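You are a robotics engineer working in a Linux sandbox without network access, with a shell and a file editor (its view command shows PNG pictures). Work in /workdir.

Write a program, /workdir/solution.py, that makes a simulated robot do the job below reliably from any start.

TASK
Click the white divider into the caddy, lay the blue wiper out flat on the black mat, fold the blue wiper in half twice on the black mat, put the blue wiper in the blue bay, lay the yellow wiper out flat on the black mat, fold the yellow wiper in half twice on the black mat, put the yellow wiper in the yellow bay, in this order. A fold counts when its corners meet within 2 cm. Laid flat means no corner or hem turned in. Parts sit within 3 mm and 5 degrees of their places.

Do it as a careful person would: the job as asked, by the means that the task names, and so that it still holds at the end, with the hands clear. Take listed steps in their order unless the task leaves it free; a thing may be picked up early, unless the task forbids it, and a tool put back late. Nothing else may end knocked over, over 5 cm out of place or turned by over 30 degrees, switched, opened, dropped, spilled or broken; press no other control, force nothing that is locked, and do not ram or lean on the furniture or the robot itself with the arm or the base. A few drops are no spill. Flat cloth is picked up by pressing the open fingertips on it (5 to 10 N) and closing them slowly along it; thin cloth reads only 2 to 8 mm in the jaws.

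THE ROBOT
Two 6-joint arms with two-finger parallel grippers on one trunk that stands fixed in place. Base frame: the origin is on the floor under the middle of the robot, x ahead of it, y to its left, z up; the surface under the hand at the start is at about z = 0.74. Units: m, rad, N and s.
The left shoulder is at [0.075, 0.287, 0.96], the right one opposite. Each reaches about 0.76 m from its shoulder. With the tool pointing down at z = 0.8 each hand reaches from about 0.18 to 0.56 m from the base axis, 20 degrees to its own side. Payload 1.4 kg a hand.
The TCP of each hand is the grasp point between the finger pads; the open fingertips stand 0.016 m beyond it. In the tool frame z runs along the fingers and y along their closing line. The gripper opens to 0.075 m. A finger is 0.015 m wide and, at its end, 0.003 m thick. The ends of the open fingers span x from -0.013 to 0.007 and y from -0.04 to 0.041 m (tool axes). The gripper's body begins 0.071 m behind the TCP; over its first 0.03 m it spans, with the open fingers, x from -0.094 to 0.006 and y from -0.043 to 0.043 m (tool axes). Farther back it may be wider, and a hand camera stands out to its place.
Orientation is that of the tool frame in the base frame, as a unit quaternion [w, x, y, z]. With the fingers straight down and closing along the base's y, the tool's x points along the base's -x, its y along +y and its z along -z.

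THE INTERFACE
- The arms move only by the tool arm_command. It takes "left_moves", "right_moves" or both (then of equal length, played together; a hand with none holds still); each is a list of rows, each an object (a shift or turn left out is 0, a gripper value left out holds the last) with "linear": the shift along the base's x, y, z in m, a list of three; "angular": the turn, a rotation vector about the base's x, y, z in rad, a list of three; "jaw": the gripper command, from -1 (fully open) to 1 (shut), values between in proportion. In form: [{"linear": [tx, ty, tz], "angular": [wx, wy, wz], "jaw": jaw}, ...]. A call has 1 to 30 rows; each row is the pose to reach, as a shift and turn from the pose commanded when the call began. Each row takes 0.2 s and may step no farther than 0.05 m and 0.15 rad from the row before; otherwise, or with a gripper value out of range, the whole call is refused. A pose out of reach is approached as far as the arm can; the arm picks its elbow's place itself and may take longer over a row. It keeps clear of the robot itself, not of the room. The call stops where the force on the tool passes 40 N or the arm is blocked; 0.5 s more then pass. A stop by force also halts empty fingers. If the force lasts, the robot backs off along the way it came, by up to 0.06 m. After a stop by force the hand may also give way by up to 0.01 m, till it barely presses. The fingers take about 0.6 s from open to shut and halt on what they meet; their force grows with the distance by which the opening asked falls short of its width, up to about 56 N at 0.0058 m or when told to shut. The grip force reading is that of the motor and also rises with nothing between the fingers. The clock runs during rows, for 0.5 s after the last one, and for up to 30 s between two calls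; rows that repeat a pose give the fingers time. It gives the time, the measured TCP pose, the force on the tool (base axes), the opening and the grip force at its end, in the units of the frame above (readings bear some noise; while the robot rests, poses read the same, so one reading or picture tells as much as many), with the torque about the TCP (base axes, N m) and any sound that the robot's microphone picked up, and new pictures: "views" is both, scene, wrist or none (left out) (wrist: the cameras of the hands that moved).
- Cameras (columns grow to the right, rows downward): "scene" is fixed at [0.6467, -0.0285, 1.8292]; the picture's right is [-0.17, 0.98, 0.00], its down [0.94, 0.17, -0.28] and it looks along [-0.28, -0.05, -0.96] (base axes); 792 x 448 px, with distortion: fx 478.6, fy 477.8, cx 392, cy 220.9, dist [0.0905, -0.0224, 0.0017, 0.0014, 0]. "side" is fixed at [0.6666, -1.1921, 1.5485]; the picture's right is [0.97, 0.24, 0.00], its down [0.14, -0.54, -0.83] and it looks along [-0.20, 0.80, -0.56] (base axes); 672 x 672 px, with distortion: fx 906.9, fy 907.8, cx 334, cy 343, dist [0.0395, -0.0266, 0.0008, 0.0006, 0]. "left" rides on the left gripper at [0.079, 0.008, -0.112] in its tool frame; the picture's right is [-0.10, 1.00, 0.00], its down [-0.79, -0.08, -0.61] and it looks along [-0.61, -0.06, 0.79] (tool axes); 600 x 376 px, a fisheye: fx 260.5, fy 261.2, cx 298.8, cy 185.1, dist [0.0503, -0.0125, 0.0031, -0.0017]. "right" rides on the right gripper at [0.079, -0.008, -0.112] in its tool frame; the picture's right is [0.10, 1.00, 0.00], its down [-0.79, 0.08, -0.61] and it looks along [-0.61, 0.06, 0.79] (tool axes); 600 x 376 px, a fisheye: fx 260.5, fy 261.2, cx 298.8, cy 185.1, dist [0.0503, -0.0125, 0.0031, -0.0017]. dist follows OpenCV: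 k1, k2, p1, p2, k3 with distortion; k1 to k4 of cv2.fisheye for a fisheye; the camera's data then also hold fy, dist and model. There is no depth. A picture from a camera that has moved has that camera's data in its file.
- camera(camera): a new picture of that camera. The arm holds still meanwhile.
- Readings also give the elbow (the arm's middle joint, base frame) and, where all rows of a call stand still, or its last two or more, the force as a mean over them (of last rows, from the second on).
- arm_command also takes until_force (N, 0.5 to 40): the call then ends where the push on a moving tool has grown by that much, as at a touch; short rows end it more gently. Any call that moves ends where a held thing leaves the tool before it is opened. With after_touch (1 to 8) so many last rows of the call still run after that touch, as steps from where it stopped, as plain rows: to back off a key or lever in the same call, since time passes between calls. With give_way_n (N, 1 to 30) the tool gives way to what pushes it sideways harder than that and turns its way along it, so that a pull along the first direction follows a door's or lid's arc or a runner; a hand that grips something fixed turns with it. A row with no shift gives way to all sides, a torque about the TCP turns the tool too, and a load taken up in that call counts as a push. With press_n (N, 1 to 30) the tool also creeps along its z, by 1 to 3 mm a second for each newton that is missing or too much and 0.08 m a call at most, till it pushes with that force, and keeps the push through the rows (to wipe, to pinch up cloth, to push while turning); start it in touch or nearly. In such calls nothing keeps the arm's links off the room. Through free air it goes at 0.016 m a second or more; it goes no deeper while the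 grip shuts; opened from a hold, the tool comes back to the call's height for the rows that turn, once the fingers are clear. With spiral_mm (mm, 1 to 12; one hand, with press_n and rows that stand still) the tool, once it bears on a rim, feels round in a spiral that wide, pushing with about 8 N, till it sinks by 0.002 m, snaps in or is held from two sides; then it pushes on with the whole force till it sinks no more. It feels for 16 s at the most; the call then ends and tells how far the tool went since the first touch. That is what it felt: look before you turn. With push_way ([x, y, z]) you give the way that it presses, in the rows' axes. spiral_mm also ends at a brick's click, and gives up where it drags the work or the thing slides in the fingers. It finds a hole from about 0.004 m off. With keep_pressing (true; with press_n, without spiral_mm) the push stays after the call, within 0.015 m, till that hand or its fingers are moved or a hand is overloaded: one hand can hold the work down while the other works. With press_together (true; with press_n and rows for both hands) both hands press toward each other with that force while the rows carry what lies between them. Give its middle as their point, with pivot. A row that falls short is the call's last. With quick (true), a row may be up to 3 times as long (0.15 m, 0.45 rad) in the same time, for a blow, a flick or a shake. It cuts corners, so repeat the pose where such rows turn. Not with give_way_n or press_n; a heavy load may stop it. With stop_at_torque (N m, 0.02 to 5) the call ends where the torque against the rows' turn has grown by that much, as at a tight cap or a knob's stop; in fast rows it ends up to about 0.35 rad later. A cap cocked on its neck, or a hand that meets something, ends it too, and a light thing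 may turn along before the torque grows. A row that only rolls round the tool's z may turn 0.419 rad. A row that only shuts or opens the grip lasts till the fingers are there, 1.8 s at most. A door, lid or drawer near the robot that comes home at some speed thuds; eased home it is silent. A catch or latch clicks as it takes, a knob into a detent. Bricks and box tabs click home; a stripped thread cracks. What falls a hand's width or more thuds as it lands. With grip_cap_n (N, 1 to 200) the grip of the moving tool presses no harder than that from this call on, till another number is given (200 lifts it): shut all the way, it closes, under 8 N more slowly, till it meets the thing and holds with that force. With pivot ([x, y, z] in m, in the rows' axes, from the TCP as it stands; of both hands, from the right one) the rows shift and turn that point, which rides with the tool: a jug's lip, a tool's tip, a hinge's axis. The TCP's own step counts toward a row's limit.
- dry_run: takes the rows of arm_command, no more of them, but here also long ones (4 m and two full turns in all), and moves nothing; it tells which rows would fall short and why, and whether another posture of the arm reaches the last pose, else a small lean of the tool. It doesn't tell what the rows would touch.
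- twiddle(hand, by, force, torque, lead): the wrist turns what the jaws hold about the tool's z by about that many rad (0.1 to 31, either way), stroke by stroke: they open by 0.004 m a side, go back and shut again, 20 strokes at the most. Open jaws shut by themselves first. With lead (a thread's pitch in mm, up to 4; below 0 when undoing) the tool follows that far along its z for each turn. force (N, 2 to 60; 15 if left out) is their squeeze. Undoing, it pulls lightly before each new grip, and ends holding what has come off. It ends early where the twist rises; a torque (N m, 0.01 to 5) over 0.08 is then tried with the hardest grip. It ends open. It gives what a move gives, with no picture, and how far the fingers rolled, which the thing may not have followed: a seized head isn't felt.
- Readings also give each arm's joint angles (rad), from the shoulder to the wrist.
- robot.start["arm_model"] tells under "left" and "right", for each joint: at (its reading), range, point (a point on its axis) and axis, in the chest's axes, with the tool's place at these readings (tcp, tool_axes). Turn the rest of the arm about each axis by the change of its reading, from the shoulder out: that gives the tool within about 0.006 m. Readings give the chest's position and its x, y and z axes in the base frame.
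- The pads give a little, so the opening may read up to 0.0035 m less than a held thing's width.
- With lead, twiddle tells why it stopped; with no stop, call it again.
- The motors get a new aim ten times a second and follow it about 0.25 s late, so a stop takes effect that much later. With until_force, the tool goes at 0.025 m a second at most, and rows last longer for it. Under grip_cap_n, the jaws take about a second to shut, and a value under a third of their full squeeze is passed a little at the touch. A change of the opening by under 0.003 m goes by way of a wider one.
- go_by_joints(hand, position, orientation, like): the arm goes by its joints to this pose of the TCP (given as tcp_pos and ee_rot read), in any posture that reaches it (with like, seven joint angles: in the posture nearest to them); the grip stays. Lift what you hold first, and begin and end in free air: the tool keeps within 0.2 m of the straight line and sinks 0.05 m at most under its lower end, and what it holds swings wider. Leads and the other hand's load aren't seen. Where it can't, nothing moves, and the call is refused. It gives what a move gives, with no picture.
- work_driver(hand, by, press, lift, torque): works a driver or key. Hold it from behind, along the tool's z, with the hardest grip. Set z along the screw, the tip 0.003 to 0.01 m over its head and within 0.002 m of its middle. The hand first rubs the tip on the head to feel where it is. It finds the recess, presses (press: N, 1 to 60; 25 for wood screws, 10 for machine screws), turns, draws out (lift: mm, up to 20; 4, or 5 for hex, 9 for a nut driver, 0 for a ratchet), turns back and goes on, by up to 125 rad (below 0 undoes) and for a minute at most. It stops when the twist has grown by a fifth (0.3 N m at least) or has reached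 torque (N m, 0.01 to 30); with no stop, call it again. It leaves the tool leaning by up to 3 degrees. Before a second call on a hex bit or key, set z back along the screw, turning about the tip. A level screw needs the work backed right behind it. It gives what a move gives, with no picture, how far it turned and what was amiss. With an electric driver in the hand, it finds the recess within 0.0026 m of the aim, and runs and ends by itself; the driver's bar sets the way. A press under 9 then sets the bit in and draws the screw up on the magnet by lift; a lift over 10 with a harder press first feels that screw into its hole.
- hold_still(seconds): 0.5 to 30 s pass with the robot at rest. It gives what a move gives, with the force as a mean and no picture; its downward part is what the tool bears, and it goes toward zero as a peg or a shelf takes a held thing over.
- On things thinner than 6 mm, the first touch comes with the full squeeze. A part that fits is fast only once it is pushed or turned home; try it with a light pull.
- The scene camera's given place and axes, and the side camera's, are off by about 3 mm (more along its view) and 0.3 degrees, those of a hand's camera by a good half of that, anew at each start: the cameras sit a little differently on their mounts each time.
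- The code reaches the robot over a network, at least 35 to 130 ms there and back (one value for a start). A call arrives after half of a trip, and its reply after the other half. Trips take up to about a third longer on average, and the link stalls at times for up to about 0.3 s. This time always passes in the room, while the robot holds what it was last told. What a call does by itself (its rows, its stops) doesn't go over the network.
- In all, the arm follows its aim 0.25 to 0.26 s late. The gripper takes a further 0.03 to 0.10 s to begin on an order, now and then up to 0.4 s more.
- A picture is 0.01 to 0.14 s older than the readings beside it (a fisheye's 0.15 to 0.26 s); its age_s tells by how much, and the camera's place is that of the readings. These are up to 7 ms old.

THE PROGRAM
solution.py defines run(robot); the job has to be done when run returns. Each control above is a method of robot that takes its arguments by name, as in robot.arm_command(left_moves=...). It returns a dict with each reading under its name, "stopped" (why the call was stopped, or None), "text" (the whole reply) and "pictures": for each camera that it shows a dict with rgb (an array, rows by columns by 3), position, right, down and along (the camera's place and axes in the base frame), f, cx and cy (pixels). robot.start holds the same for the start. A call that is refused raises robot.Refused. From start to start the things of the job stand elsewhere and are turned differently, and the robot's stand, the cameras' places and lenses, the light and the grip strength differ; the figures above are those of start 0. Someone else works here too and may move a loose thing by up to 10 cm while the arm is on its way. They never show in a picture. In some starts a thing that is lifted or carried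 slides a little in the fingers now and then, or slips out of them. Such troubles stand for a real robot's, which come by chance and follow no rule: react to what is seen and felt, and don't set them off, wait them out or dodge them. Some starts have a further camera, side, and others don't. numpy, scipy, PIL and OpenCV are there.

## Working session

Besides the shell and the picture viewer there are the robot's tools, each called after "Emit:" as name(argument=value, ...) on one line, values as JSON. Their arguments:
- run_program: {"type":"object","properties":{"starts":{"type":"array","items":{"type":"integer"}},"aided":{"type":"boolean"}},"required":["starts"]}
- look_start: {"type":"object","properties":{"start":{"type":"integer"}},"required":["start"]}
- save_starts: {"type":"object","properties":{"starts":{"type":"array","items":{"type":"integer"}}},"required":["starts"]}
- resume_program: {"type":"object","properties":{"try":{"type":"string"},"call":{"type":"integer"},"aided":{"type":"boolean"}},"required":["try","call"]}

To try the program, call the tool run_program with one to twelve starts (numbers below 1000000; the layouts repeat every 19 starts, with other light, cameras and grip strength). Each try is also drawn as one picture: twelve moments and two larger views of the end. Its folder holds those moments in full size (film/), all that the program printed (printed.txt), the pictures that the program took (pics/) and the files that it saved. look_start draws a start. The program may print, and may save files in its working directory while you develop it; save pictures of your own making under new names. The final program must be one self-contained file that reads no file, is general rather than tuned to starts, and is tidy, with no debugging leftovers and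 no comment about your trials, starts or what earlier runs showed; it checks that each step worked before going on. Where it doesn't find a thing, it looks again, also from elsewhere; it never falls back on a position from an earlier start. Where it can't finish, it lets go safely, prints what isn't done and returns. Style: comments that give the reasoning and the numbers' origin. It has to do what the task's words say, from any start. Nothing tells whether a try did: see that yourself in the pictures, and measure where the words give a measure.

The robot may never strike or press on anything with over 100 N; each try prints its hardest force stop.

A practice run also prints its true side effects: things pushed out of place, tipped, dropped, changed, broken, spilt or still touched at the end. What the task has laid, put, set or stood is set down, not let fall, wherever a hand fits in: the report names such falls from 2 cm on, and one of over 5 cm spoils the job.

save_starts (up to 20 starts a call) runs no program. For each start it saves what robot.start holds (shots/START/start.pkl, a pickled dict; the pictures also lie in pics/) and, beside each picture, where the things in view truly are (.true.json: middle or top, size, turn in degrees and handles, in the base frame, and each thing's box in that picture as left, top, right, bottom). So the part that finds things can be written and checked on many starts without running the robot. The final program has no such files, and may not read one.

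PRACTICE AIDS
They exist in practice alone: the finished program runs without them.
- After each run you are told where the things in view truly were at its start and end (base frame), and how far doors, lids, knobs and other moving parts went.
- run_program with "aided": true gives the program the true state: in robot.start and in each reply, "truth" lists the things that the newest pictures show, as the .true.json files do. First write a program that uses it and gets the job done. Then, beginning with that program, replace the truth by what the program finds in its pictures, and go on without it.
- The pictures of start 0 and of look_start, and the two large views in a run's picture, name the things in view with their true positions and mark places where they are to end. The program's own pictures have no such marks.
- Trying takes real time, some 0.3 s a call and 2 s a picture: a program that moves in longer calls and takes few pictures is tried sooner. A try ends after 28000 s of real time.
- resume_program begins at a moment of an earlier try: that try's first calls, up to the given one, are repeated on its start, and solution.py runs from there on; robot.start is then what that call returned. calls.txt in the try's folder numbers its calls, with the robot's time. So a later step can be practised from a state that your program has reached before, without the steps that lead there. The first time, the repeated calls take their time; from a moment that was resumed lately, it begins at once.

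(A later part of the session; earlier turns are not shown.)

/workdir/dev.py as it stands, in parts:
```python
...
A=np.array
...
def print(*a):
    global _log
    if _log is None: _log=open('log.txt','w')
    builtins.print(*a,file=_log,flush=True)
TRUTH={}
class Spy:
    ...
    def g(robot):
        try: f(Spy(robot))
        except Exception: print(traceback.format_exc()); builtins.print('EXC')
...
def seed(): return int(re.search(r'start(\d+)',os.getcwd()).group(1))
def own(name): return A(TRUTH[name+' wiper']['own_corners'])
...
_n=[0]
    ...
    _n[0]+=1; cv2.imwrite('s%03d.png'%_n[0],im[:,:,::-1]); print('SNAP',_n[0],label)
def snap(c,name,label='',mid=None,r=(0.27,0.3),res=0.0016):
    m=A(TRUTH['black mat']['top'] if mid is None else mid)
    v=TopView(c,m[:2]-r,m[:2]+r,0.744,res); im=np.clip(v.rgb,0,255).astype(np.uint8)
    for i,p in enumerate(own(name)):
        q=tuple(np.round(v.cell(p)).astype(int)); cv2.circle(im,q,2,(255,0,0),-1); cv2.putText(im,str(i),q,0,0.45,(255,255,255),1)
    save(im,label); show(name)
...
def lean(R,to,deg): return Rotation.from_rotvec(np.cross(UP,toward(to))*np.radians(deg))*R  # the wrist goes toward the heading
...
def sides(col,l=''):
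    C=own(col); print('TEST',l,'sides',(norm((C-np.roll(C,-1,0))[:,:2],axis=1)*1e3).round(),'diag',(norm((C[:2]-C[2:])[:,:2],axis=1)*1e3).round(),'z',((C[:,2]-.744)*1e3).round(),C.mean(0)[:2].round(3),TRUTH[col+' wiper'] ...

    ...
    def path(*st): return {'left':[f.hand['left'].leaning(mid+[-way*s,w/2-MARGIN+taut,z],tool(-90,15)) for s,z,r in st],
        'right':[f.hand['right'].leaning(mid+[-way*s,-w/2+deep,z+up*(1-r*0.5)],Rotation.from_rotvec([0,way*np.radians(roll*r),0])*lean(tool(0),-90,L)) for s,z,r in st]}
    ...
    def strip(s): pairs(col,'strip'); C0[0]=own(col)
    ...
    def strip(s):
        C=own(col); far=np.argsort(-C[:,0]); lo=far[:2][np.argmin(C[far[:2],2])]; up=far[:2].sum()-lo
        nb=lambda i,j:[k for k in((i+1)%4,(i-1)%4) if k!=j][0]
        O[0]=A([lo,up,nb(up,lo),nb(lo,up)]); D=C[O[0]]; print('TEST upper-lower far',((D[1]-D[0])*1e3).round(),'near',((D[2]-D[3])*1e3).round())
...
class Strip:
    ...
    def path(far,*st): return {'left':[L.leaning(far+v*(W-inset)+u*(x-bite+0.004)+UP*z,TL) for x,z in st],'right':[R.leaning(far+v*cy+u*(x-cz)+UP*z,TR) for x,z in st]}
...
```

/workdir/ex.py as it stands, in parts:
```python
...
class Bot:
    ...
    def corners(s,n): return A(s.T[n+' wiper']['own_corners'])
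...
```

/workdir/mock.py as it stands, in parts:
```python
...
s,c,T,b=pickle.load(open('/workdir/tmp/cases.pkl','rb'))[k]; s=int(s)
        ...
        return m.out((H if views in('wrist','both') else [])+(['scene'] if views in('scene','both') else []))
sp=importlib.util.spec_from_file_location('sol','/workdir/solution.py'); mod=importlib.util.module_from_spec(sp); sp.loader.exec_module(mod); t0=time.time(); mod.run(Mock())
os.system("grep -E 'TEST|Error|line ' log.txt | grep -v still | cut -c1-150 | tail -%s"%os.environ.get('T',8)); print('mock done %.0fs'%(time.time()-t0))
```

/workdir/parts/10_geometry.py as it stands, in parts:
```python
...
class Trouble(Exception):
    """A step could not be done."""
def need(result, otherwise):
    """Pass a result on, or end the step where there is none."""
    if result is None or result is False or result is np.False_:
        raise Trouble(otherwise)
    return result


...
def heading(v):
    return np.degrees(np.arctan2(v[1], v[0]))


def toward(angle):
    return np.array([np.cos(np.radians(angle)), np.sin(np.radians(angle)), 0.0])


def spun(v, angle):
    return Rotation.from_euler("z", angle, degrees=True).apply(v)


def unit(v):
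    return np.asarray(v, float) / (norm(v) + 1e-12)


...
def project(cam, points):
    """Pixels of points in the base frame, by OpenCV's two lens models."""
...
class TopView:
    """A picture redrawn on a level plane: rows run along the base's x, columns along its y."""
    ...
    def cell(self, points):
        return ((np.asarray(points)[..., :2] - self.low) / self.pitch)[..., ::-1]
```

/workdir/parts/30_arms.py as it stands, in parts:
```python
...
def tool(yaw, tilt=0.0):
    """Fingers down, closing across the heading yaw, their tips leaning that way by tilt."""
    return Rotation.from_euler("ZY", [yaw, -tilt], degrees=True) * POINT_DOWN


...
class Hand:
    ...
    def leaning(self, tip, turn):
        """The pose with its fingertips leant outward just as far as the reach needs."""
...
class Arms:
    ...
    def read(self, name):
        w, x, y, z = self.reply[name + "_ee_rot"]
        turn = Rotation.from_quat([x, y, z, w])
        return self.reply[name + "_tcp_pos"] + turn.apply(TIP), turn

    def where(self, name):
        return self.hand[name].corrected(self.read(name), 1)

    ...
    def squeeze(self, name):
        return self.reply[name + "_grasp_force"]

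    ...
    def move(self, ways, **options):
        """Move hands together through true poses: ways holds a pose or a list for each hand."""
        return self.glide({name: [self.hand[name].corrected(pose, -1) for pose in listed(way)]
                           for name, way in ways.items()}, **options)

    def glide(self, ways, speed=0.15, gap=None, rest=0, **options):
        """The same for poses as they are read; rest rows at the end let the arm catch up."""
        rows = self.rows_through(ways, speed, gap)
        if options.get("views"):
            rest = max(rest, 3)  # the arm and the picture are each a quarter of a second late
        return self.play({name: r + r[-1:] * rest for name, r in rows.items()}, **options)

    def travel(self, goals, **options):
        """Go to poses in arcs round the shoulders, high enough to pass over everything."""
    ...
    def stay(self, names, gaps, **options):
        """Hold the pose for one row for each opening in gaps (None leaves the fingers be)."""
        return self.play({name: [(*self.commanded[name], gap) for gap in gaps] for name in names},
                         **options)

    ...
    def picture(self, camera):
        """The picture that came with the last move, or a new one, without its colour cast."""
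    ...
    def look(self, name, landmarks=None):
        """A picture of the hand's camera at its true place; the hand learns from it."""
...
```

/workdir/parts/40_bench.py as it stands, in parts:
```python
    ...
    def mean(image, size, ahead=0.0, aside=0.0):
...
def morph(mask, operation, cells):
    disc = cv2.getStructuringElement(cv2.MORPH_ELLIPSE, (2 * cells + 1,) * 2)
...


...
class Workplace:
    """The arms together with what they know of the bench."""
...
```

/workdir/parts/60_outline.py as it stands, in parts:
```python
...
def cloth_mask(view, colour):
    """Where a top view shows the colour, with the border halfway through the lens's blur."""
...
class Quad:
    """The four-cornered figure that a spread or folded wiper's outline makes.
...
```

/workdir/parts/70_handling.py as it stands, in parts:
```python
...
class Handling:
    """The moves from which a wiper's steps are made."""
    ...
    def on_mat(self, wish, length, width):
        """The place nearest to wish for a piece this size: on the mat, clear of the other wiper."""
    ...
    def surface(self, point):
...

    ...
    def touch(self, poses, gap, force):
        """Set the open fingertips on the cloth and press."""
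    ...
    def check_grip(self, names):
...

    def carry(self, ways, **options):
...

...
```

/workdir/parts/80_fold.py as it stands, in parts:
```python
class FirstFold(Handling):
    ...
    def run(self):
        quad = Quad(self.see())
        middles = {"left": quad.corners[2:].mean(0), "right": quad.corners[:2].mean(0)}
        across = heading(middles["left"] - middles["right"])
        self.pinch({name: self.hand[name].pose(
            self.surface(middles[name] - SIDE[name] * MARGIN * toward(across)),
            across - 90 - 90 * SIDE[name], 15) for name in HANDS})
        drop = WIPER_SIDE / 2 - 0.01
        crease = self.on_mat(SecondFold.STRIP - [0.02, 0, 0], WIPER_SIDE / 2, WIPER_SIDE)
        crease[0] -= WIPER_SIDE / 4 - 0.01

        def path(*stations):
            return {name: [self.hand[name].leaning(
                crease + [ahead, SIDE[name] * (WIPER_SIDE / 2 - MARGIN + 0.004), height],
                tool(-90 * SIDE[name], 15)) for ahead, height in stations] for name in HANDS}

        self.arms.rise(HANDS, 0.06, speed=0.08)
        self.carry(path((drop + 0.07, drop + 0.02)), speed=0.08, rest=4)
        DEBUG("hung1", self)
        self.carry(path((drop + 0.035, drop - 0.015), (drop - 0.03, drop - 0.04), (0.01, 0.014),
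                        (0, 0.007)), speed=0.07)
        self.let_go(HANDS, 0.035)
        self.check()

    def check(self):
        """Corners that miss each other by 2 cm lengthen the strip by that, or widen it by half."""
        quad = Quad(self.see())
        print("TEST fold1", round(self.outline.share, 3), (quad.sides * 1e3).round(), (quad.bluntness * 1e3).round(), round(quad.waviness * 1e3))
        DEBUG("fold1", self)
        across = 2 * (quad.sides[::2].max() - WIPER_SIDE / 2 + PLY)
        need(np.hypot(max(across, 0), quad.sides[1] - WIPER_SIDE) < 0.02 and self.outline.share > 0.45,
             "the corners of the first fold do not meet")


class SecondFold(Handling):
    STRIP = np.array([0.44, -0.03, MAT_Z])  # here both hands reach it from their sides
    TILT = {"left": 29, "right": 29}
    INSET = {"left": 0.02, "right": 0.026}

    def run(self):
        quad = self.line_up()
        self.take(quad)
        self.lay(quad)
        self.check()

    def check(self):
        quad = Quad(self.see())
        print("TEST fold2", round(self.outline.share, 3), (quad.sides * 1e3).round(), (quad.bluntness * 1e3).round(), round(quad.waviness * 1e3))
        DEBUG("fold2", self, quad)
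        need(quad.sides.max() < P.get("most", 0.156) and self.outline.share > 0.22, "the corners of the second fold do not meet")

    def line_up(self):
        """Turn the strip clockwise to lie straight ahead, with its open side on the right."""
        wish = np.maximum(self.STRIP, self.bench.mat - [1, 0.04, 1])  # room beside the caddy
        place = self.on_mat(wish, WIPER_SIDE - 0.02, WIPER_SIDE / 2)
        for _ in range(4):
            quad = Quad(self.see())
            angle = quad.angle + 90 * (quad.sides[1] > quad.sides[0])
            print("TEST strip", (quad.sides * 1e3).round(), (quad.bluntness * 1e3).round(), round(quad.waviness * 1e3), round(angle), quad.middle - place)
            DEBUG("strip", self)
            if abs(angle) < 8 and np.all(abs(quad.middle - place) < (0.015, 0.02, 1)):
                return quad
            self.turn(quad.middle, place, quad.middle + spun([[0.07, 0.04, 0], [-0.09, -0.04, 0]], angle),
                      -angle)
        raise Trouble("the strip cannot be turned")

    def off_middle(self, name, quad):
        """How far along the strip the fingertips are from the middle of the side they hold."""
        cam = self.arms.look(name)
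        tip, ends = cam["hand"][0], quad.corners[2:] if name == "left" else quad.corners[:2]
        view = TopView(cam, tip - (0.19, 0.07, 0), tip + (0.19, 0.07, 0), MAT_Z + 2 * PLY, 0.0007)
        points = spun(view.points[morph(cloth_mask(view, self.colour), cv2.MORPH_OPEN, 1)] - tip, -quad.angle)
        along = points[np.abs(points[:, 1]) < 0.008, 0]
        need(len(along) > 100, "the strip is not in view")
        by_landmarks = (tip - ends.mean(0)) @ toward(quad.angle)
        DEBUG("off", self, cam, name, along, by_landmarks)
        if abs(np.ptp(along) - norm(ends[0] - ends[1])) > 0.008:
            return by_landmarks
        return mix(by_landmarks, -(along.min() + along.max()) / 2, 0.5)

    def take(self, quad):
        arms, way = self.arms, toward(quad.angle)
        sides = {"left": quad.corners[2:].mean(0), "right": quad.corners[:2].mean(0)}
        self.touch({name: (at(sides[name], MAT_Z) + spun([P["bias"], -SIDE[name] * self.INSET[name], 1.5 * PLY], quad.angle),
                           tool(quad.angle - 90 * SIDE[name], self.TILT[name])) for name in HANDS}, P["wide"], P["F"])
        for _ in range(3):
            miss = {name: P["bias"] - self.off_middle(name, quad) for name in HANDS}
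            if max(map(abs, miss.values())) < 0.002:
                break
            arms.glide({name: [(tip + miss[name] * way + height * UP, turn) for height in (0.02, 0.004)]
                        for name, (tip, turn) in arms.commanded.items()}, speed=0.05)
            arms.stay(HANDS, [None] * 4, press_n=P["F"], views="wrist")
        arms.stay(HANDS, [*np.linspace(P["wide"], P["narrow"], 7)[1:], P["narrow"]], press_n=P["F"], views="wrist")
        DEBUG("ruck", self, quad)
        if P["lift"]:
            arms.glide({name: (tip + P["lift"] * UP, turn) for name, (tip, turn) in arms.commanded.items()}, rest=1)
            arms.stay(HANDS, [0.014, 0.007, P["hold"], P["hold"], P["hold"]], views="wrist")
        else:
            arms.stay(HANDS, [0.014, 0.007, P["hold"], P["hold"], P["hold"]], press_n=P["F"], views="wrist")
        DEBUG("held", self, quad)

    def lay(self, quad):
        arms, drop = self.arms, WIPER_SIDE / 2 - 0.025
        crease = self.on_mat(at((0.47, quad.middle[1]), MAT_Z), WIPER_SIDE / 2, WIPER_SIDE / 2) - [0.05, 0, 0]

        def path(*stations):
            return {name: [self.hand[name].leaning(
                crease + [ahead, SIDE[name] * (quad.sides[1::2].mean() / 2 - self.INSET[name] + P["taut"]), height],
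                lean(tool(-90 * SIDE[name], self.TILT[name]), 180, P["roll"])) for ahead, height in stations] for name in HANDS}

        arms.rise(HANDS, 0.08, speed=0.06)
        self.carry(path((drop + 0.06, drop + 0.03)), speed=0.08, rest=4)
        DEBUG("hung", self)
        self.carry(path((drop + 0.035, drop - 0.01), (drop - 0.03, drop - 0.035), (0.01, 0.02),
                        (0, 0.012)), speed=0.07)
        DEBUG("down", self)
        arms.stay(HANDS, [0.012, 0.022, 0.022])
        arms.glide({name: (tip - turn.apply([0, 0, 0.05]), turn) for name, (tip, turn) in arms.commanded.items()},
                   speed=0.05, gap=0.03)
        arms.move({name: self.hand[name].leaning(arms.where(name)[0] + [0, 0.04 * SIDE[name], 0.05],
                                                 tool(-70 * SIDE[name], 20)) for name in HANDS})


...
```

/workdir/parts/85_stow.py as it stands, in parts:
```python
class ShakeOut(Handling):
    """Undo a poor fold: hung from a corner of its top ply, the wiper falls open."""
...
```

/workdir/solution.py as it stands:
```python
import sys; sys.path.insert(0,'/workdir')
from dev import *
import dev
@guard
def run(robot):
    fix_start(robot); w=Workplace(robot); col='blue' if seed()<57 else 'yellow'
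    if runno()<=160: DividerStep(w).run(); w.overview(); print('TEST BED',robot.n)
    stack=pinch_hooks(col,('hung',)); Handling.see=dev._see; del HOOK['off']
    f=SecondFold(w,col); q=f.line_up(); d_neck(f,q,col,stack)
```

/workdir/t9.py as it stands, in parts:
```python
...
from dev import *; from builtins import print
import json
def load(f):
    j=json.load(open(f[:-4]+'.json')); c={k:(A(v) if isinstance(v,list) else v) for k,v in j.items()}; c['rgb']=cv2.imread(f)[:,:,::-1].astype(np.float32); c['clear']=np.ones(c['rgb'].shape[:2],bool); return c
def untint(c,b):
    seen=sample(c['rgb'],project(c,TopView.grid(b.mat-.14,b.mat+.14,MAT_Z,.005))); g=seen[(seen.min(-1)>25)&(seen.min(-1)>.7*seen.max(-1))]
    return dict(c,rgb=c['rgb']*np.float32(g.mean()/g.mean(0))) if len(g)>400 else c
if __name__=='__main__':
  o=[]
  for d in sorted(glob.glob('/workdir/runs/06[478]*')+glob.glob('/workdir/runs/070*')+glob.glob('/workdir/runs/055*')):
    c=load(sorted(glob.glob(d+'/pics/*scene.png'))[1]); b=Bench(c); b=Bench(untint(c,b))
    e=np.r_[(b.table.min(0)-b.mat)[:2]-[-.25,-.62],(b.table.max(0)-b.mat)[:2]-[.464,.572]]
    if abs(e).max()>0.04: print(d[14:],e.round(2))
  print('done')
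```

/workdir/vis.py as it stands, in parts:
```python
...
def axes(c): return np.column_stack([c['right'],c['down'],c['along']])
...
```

View /workdir/tmp/a.png

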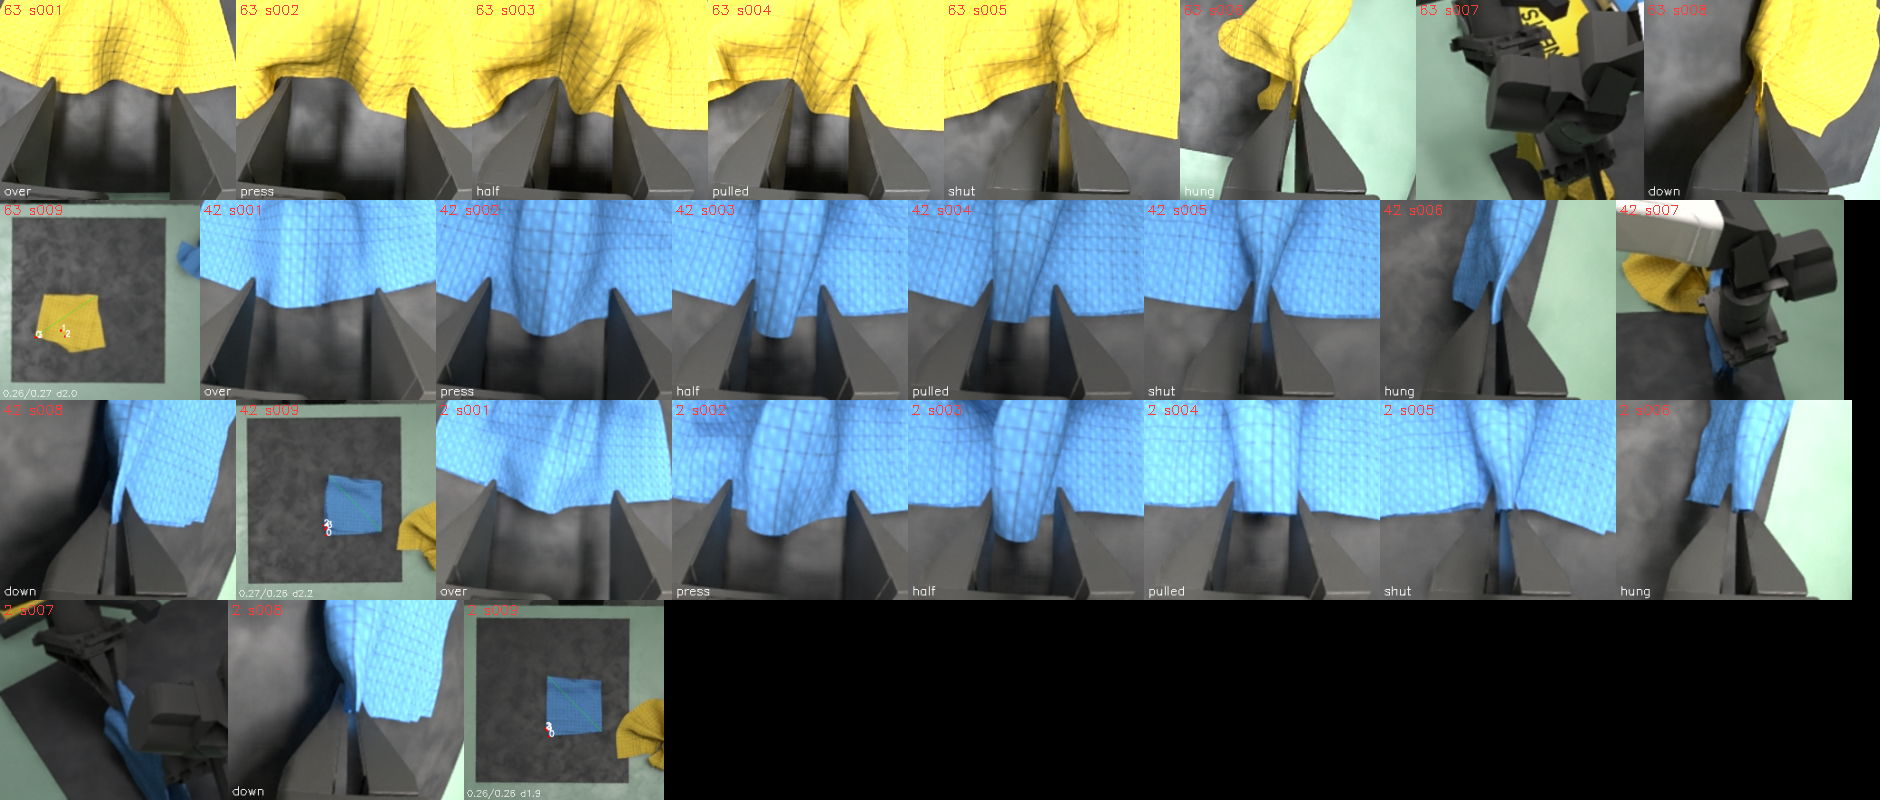

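```bash
cd /workdir; grep -l "flat shear" runs/*/log.txt | while read f; do echo $f $(grep -h "flat shear\|upper-lower" $f | head -3 | cut -c6-); done; for r in runs/07[1-9]* runs/08* runs/09[01]*; do echo "$r $(grep -h 'pairs\|upper-lower' $r/log.txt | head -3 | cut -c6- | sed 's/top.*//' | tr -s ' ' | tr '\n' '|')"; done | cut -c1-170; python3 - <<'E'
import sys; sys.path.insert(0,'/workdir')
from dev import *
from builtins import print
import subprocess
for r in ('068_start43','068_start42','068_start40','068_start63','068_start75','070_start41'):
    t=open(f'/workdir/runs/{r}/log.txt').read(); m=re.findall(r'TRUTH \w+ (\[\[.*\]\])',t)
    if m:
        C=A(eval(m[-1])); C=C[np.argsort([heading(p-C.mean(0)) for p in C])]; v=unit(C[2]+C[3]-C[0]-C[1]); print(r,'shear',((C[1]-C[0])@v*1e3).round(),((C[2]-C[3])@v*1e3).round(),'sides',(norm(np.roll(C,-1,0)-C,axis=1)*1e3).round())
E
```

```text
runs/071_start2 
runs/072_start2 
runs/073_start2 
runs/074_start51 
runs/075_start57 
runs/076_start41 
runs/077_start2 strip pairs [-14. 6. 0.] [-18. 0. -4.] |strip pairs [ 5. 14. 0.] [-1. 18. -6.] |hung pairs [15. 76. -9.] [-57. 146. -78.] |
runs/078_start2 hung1 pairs [-21. 5. -2.] [-14. 1. 2.] |strip pairs [-4. 6. -1.] [-3. 1. -6.] |strip pairs [ 6. 4. -1.] [ 3. 2. -7.] |
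runs/079_start63 hung1 pairs [ 9. 4. -2.] [29. 7. -2.] |strip pairs [3. 4. 4.] [2. 8. 0.] |strip pairs [ 5. -3. 4.] [7. 0. 2.] |
runs/080_start2 
runs/081_start2 strip pairs [ 6. 4. -1.] [ 3. 2. -7.] |strip pairs [ 6. 4. -1.] [ 3. 2. -5.] |
runs/082_start63 strip pairs [6. 3. 3.] [ 3. 7. -1.] |strip pairs [ 4. -5. 3.] [5. 0. 2.] |
runs/083_start42 strip pairs [-1. 10. -1.] [-10. 5. 7.] |strip pairs [11. 0. -2.] [4. 3. 1.] |
runs/084_start75 strip pairs [-2. -6. -7.] [25. 8. 0.] |
runs/085_start2 strip pairs [ 6. 4. -1.] [ 3. 2. -5.] |strip pairs [ 6. 4. -1.] [ 3. 2. -4.] |strip pairs [ 6. 3. -1.] [ 3. 2. -5.] |
runs/086_start42 strip pairs [11. 0. -2.] [4. 3. 1.] |strip pairs [12. -1. -2.] [5. 1. 1.] |held [(1.6, 58), (2.6, 58)] pairs [ 12. 0. -16.] [4. 0. 0.] |
runs/087_start2 strip pairs [ 6. 4. -1.] [ 3. 2. -5.] |strip pairs [ 6. 3. -1.] [ 3. 2. -4.] |held [(2.1, 55), (1.6, 55)] pairs [17. 3. -1.] [ 2. 0. -6.] |
runs/088_start42 strip pairs [11. 0. -2.] [4. 3. 1.] |strip pairs [12. -1. -2.] [4. 1. 1.] |held [(2.0, 58), (1.8, 58)] pairs [ 17. -19. -18.] [ 5. -3. 1.] |
runs/089_start2 strip pairs [ 6. 4. -1.] [ 3. 2. -5.] |strip pairs [ 6. 3. -1.] [ 4. 1. -5.] |held [(2.0, 55), (2.2, 55)] pairs [ 7. 2. -1.] [ 3. 1. -6.] |
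runs/090_start42 strip pairs [11. 0. -2.] [4. 3. 1.] |strip pairs [11. -1. -2.] [5. 1. 1.] |held [(1.7, 58), (1.9, 58)] pairs [12. -2. -2.] [4. 1. 1.] |
runs/091_start63 strip pairs [ 4. -5. 3.] [5. 0. 2.] |strip pairs [ 2. -4. 3.] [5. 0. 2.] |held [(2.4, 6), (1.8, 56)] pairs [ 2. -3. 4.] [7. 0. 2.] |
068_start43 shear -3.0 -8.0 sides [278. 280. 282. 285.]
068_start42 shear -8.0 -22.0 sides [276. 266. 274. 280.]
068_start40 shear -10.0 -26.0 sides [283. 268. 268. 284.]
068_start63 shear -3.0 1.0 sides [276. 284. 285. 280.]
068_start75 shear 4.0 1.0 sides [280. 281. 287. 285.]
070_start41 shear -2.0 -12.0 sides [282. 276. 279. 287.]
```

```bash
cd /workdir; for d in runs/068_*; do echo "$d $(stat -c %y $d/solution.py | cut -c12-19) $(stat -c %y $d/s001.png | cut -c12-19) $(stat -c %y $d/log.txt | cut -c12-19) $(tail -1 $d/calls.txt)"; done; nproc; free -g | head -2
```

```text
runs/068_start38 16:06:08 16:06:33 16:10:31 83 235.5 s arm_command
runs/068_start40 16:06:07 16:06:29 16:08:14 40 112.9 s arm_command
runs/068_start41 16:06:06 16:06:25 16:08:49 60 178.0 s arm_command
runs/068_start42 16:06:07 16:06:30 16:07:39 26 80.6 s arm_command
runs/068_start43 16:06:27 16:06:48 16:08:29 49 126.5 s arm_command
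runs/068_start51 16:06:10 16:06:33 16:08:47 57 149.7 s arm_command
runs/068_start57 16:06:25 16:06:47 16:09:55 82 220.7 s arm_command
runs/068_start58 16:06:31 16:06:50 16:09:08 64 172.8 s arm_command
runs/068_start60 16:06:27 16:06:47 16:07:36 32 121.8 s arm_command
runs/068_start63 16:06:29 16:06:48 16:07:57 32 88.6 s arm_command
runs/068_start73 16:06:31 16:06:50 16:07:23 41 55.9 s arm_command
runs/068_start75 16:06:09 16:06:31 16:07:40 31 88.8 s arm_command
2
               total        used        free      shared  buff/cache   available
Mem:               3           0           3           0           0           3
```

```bash
cd /workdir; python3 - <<'E'
import sys; sys.path.insert(0,'tmp'); from ed import sub
f='parts/80_fold.py'; s=open(f).read(); s=s[:s.index('class SecondFold')]+'''class SecondFold(Handling):
    """Gather the strip's middle into a ruck, lift it by that, and draw its halves out together."""

    PLIES = 2
    # Lying so, the strip is within both hands' reach from its sides, and of their wrists' roll.
    PLACE, ANGLE = np.array([0.44, -0.03, MAT_Z]), 12
    INSET, WIDE = 0.02, OPEN - 0.001

    def run(self):
        quad = self.line_up()
        self.take_crease(quad)
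        drop = self.take_hems(quad)
        self.lay(quad, drop)
        self.check()

    def line_up(self):
        """Turn the strip clockwise to lie ahead, with its open side on the right."""
        wish = np.maximum(self.PLACE, self.bench.mat - [1, 0.04, 1])  # room beside the caddy
        place = self.on_mat(wish, WIPER_SIDE, WIPER_SIDE / 2)
        for _ in range(4):
            quad = Quad(self.see())
            angle = quad.angle + 90 * (quad.sides[1] > quad.sides[0])
            DEBUG("strip", self, quad)
            if abs(angle - self.ANGLE) < 7 and np.all(abs(quad.middle - place) < (0.015, 0.02, 1)):
                return quad
            spots = quad.middle + spun([[0.07, 0.04, 0], [-0.09, -0.04, 0]], angle)
            self.turn(quad.middle, place, spots, self.ANGLE - angle)
        raise Trouble("the strip cannot be turned")

    def around_tips(self, name, quad):
        """The fingertips' place, and the cloth that the hand sees from there in the strip's axes."""
        cam = self.arms.look(name)
        tip = cam["hand"][0]
        view = TopView(cam, tip - (0.2, 0.11, 0), tip + (0.2, 0.11, 0), MAT_Z + 2 * PLY, 0.0007)
        points = view.points[morph(cloth_mask(view, self.colour), cv2.MORPH_OPEN, 2)]
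        need(len(points) > 1000, "the strip is not in view")
        DEBUG("tips", self, cam, name)
        return tip, spun(points - tip, -quad.angle)

    def centre(self, name, quad, miss, force):
        """Step the pressing fingertips along the strip till miss() says they span its middle."""
        for _ in range(3):
            step = miss()
            if abs(step) < 0.002:
                return
            need(abs(step) < 0.025, "it has been moved")
            tip, turn = self.arms.commanded[name]
            self.arms.glide({name: [(tip + share * step * toward(quad.angle) + height * UP, turn)
                                    for share, height in ((0, 0.012), (1, 0.02), (1, 0.004))]},
                            speed=0.05)
            self.arms.stay([name], [None] * 4, press_n=force, views="wrist")

    def take_crease(self, quad):
        ends = quad.corners[2:]

        def miss():
            """Told once by the landmarks, and once by the strip's two ends where both show."""
            tip, points = self.around_tips("left", quad)
            along = points[np.abs(points[:, 1]) < 0.008, 0]
            told = [(ends.mean(0) - tip) @ toward(quad.angle)]
            if len(along) and abs(np.ptp(along) - quad.sides[2]) < 0.008:
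                told.append((along.min() + along.max()) / 2)
            return np.mean(told)

        spot = self.surface(ends.mean(0) - self.INSET * toward(quad.angle + 90))
        self.touch({"left": (spot, tool(quad.angle - 90, 29))}, self.WIDE, 6)
        self.centre("left", quad, miss, 6)
        self.arms.stay(["left"], [*np.linspace(self.WIDE, 0, 9)[1:], 0, 0], press_n=6)
        self.check_grip(["left"])

    def take_hems(self, quad):
        """Gives the length that is left free on either side of the right hand's grip."""
        arms, across = self.arms, toward(quad.angle + 90)
        held, left = arms.where("left")[0], tool(quad.angle - 90, LOW_TILT)
        self.carry({"left": (held + P["up"] * UP, left)}, speed=0.06)
        right = tool(quad.angle - 90, -35)
        over = at(quad.corners[:2].mean(0) + 0.01 * across, MAT_Z + 0.055)
        need(arms.travel({"right": (over, right)}, gap=self.WIDE, views="wrist"), "a hand could not get there")

        def middle(points):
            return (points[:, 0].min() + points[:, 0].max()) / 2 + P["bias"]

        tip, points = self.around_tips("right", quad)
        hem = max(points[np.abs(points[:, 0] - middle(points) - side * 0.047) < 0.003, 1].min(initial=0.04)
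                  for side in (1, -1))
        spot = at(tip + spun([middle(points), hem + P["inset"], 0], quad.angle), MAT_Z + 0.01)
        need(arms.move({"right": [(spot + height * UP, right) for height in (0.03, 0)]}, speed=0.05),
             "a hand was blocked")
        arms.stay(["right"], [None] * 4, press_n=P["F"], views="wrist")
        self.centre("right", quad, lambda: middle(self.around_tips("right", quad)[1]), P["F"])
        arms.stay(["right"], np.linspace(self.WIDE, 0.036, 6)[1:], press_n=P["F"])
        self.carry({"left": (held + P["pull"] * across + 0.008 * UP, left)}, speed=0.06)
        DEBUG("ruck", self, quad)
        arms.stay(["right"], [0.022, 0.014, *[P["hold"]] * 3], press_n=P["F2"], views="wrist")
        self.check_grip(HANDS)
        points = self.around_tips("right", quad)[1]
        DEBUG("held", self, quad)
        return np.ptp(points[:, 0]) / 2 - 0.004

    def lay(self, quad, drop):
        arms, drops = self.arms, {"left": (WIPER_SIDE - self.WIDE) / 2 + 0.005, "right": drop}
        middle = self.on_mat(at((0.47, quad.middle[1]), MAT_Z), WIPER_SIDE / 2, WIPER_SIDE / 2)
        turns = {"left": tool(quad.angle - 90, 33), "right": tool(quad.angle - 85, -28)}

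        def pose(name, ahead, height, slope):
            """slope: how far the cloth below the grips has swung from hanging to trailing."""
            along = Rotation.from_euler("y", -slope, degrees=True).apply(-UP) * (drops["left"] - drops[name])
            place = along + [ahead, SIDE[name] * (quad.sides[1::2].mean() / 2 - self.INSET), height]
            return self.hand[name].leaning(middle + spun(place, quad.angle),
                                           lean(turns[name], quad.angle + 180, min(slope, P["roll"])))

        def path(*stations):
            return {name: [pose(name, *station) for station in stations] for name in HANDS}

        start = (quad.middle - middle) @ toward(quad.angle)
        self.carry(path((start, 0.08, 0), (start + 0.04, 0.15, 0), (0.125, 0.145, 0)), speed=0.07, rest=4)
        DEBUG("hung2", self)
        self.carry(path((0.1, 0.105, 10), (0.04, 0.08, 25), (-0.03, 0.022, 70), (-0.04, 0.014, 85)), speed=0.07)
        DEBUG("down", self)
        arms.stay(HANDS, [0.014, 0.028, 0.028])
        arms.glide({name: (tip - turn.apply([0, 0, 0.05]), turn) for name, (tip, turn) in arms.commanded.items()},
                   speed=0.05, gap=0.035)
        arms.move({name: self.hand[name].leaning(arms.where(name)[0] + [0, 0.04 * SIDE[name], 0.06],
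                                                 tool(-60, 10)) for name in HANDS})

    def check(self):
        quad = Quad(self.see())
        DEBUG("fold2", self, quad)
        need(quad.sides.max() < P["most"] and self.outline.share > 0.2, "the corners of the second fold do not meet")


P = dict(F=8, F2=8, bias=0.002, up=0.055, inset=0.02, pull=0.012, hold=0, roll=30, most=0.158, tries=5)
'''
s=s.replace('SecondFold.STRIP','SecondFold.PLACE').replace('''        quad = Quad(self.see())
        middles =''','''        quad = Quad(self.see())
        DEBUG("flat", self, quad)
        middles =''').replace('DEBUG("fold1", self)','DEBUG("fold1", self, quad)')
open(f,'w').write(s)
# slim dev layer
d=open('dev.py').read(); open('tmp/dev_old.py','w').write(d)
keep=d[:d.index('def snap(')]
open('dev.py','w').write(keep+'''import json
def d_mask(f,name):
    v=(f[...,2]-f[...,0])/(f[...,2]+f[...,0]+20); return v>0.25 if name=='blue' else v<-0.38
def runno(): return int(re.search(r'(\\d+)_start',os.getcwd()).group(1))
def must(ok):
    if not ok: raise Trouble('short')
def fix_start(robot):
    if 'arm_model' not in robot.start: robot.start['arm_model']=pickle.load(open('/workdir/shots/%d/start.pkl'%(seed()%19),'rb'))['arm_model']
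def spread(C): return max(norm(A(p)-q) for p in C for q in C)*1e3
HOOK={}
def DEBUG(what,s,*a):
    if what in HOOK: HOOK[what](s,*a)
LAST=[None]; _ov=Workplace.overview
def ov(s): LAST[0]=_ov(s); return LAST[0]
Workplace.overview=ov
def rec(s,label,im=None,**kw):
    t=TRUTH.get('%s wiper'%s.colour); _n[0]+=1; d=dict(i=_n[0],l=label,col=s.colour,call=s.arms.robot.n,t=s.arms.reply['t'],gap=[s.arms.gap(h) for h in HANDS],sq=[s.arms.squeeze(h) for h in HANDS],**kw)
    if t: d.update(C=A(t['own_corners'])+s.bench.mat-TRUTH['black mat']['top'],open=t['lies_open'],top=t['top_z'])
    if im is not None: d['im']='p%03d.jpg'%_n[0]; cv2.imwrite(d['im'],np.clip(im,0,255).astype(np.uint8)[...,::-1],[1,92])
    with open('rec.jsonl','a') as f: f.write(json.dumps(d,default=lambda x:np.round(x,4).tolist())+'\\n')
    print('REC',_n[0],label)
def keep(s,c,label):
    pickle.dump((dict(c,rgb=np.clip(c['rgb'],0,255).astype(np.uint8)),dict(TRUTH),s.bench.__dict__),open('k%03d_%s_%s.pkl'%(_n[0],s.colour,label),'wb'))
def top(s,m=None,r=0.25,px=300):
    m=s.bench.mat+[0,0.03+0.15*(s.outline is not None and s.outline.middle[1]>s.bench.mat[1]+0.2),0] if m is None else m
    v=TopView(LAST[0],m-r,m+r,0.746,2*r/px); im=np.clip(v.rgb,0,255).astype(np.uint8)
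    if s.colour+' wiper' in TRUTH:
        for p in own(s.colour)+s.bench.mat-TRUTH['black mat']['top']: cv2.circle(im,tuple(np.round(v.cell(p)).astype(int)),1,(255,0,0),-1)
    return im
_see=Handling.see
def see(s):
    o=_see(s)
    if isinstance(s,(LayFlat,ShakeOut)): q=Quad(o); rec(s,'see',top(s),share=o.share,sides=q.sides,blunt=q.bluntness,wav=q.waviness,Q=q.corners); keep(s,LAST[0],'see')
    return o
Handling.see=see
def quadrec(l,r): return lambda s,q:(rec(s,l,top(s,q.middle,r),share=s.outline.share,sides=q.sides,blunt=q.bluntness,wav=q.waviness,Q=q.corners,angle=q.angle),keep(s,LAST[0],l))
def wrist(l,h='right',crop=np.s_[20:320,130:470]): return lambda s,*a:rec(s,l,s.arms.picture(h)['rgb'][crop]*1.3,tip=s.arms.where(h)[0])
def closeup(s,q):
    quadrec('fold2',0.12)(s,q); a=s.arms; k=q.corners[1]; yaw=q.angle+65
    a.travel({'right':s.hand['right'].pose(at(k+toward(yaw)*0.06,MAT_Z+0.035),yaw,30)},gap=OPEN,views='wrist'); c=a.look('right'); x,y=np.clip(project(c,k),70,[530,300]).astype(int)
    rec(s,'close',cv2.resize(c['rgb'][y-70:y+70,x-70:x+70]*1.3,None,fx=2,fy=2),Q=q.corners); keep(s,c,'close')
def tips(s,c,h): rec(s,'tips_'+h[0],c['rgb'][40:300,120:480]*1.3,tip=c['hand'][0]); h=='right' and keep(s,c,'tips')
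_pp={}
def _scooped(s,G):
    for h in G:
        if s.arms.gap(h)<0.0008 or isinstance(s,Stow): rec(s,'scoop_'+h[0],s.arms.picture(h)['rgb'][40:260,190:410]*1.3)
HOOK.update(flat=quadrec('flat',0.19),fold1=quadrec('fold1',0.17),strip=quadrec('strip',0.17),fold2=closeup,tips=tips,ruck=wrist('ruck'),held=lambda s,q:rec(s,'held'),hung2=wrist('hung2'),scooped=_scooped,
    wall=wrist('wall'),stow=lambda s,c,oh:rec(s,'stow',top(s,s.bay+[0,0.15,0],0.28),oh=oh,bay=s.bay))
HOOK['in']=wrist('in')
whole=run
''')
E
cat > solution.py <<'E'
import sys; sys.path.insert(0,'/workdir')
from dev import *
@guard
def run(robot):
    P.update(most=0.2,tries=2); whole(robot)
E
cat > an.py <<'E'
import json,glob,sys,numpy as np,re,cv2,os
from numpy.linalg import norm
A=np.array
def dirs(*runs): return [d for n in runs for d in sorted(glob.glob('/workdir/runs/%03d_*'%int(n)),key=lambda d:int(d.split('start')[-1]))]
def recs(d): return [json.loads(l) for l in open(d+'/rec.jsonl')] if os.path.exists(d+'/rec.jsonl') else []
def spread(C): return max(norm(A(p)-q) for p in C for q in C)*1e3
def frame(a): a=np.radians(a); return A([[np.cos(a),-np.sin(a),0],[np.sin(a),np.cos(a),0],[0,0,1]])*1e3
def I(x): return ' '.join('%3d'%v for v in np.round(np.ravel(x)))
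def attempts(d):
    """one dict per fold attempt; corner order LF, UF, UN, LN"""
    out=[]
    for r in recs(d):
        if r['l']=='flat':
            C=A(r['C']); c=C-C.mean(0); nr,fr,fl,nl=np.argsort(np.arctan2(c[:,1],c[:,0])); out.append(dict(O=[nr,fr,fl,nl],o=[nr,fr,fl,nl],col=r['col'],s=d.split('start')[-1],d=d,all=[])); out[-1]['O']=[nl,fl,fr,nr]
        if out and out[-1]['col']==r['col']: out[-1][r['l']]=r; out[-1]['all'].append(r)
    return out
def sheet(items,h=200,W=1950):
    rows=[[]]; w=0
    for it in items:
        if it is None:
            if rows[-1]: rows.append([]); w=0
            continue
        f,l=it; im=cv2.imread(f) if isinstance(f,str) else f; im=cv2.resize(im,(im.shape[1]*h//im.shape[0],h),interpolation=cv2.INTER_AREA); cv2.putText(im,l,(2,12),0,0.42,(0,0,0),3); cv2.putText(im,l,(2,12),0,0.42,(255,255,255),1)
        if w+im.shape[1]>W: rows.append([]); w=0
        rows[-1].append(im); w+=im.shape[1]
    rows=[np.hstack(r) for r in rows if r]; W=max(r.shape[1] for r in rows); cv2.imwrite('/workdir/tmp/a.png',np.vstack([np.pad(r,((0,0),(0,W-r.shape[1]),(0,0))) for r in rows]))
def table(*runs):
    print('start  shear | d far,near e far,near | G ruck,held | end UF UN LN (lat) spread top | sides | stowed')
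    for d in dirs(*runs):
        for a in attempts(d):
            C=A(a['flat']['C'])[a['o']]; v=C[2]+C[3]-C[0]-C[1]; v/=norm(v); o='%4s%s@%-3d'%(a['s'],a['col'][0],a['flat']['call'])+I(A([C[2]-C[3],C[1]-C[0]])@v*1e3)
            s=a.get('strip') or a.get('fold1')
            if s:
                B=frame(s['angle']+90*(s['sides'][1]>s['sides'][0])); g=lambda l:A(a[l]['C'])[a['O']]@B; S=A(s['C'])[a['O']]@B; o+=' |'+I(A([S[1]-S[0],S[2]-S[3]]).T[:2])
                G=lambda S:(S[0]-S[1]+S[2]-S[3])[0]
                if 'held' in a: o+=' |'+I([G(g(l)) for l in('ruck','held') if l in a])
                if 'fold2' in a: S=g('fold2'); S=S-S[0]; o+=' |'+I(S[1:,0])+' ('+I(S[1:,1])+') =%3.0f %2.0f |'%(spread(S/1e3),a['fold2']['top']*1e3-743)+I(A(a['fold2']['sides'])*1e3)
                if 'stow' in a: o+=' |'+I([spread(r['C']) for r in a['all'] if r['l']=='stow'][1:])
            print(o)
def notes(*runs):
    for d in dirs(*runs):
        t=open(d+'/log.txt').read() if os.path.exists(d+'/log.txt') else open(d+'/printed.txt').read(); R=recs(d)
        ev=[re.sub(r' the |; (trying again|starting over)\.| wiper( flat| away)?|Not done.*',' ',l).strip() for l in t.split('\n') if re.match(r'(Laying|Folding|Unfolding|Putting|Divider|Giving|\w*Error)',l)]
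        print(d.split('start')[-1],'done',t.count('Done:'),'sees',[sum(r['l']=='see' and r['col']==c for r in R) for c in('blue','yellow')],re.sub(' +',' ','; '.join('%s%s'%(e,' x%d'%ev.count(e) if ev.count(e)>1 else '') for e in dict.fromkeys(ev)))[:260])
def show(run,start,pat='.',h=160,col=''):
    it=[]
    for s in str(start).split(','):
        for d in [d for d in dirs(run) if s=='all' or d.endswith('start'+s.rstrip('by'))]:
            it+=[(d+'/'+r['im'],'%s %s#%d'%(d.split('start')[-1],r['l'],r['call'])) for r in recs(d) if 'im' in r and re.match(pat,r['l']) and (s[-1] not in 'by' or r['col'][0]==s[-1])]+[None]*(s!='all')
    sheet(it,int(h))
if __name__=='__main__':
    os.system('date +%T'); [globals()[f](*sys.argv[2:]) for f in sys.argv[1].split('+')]
E
cat > tmp/t.py <<'E'
import sys; sys.path.insert(0,'/workdir')
from dev import *
@guard
def run(robot):
    w=Workplace(robot); P.update(most=1); SecondFold(w,'blue').run(); ShakeOut(w,'blue').run()
E
sed -i "s#'/workdir/solution.py'#os.environ.get('S','/workdir/solution.py')#" mock.py; S=/workdir/tmp/t.py python3 mock.py 0 0.44,-0.03,0.285,0.142,12
```

```text
mock done 7s
```

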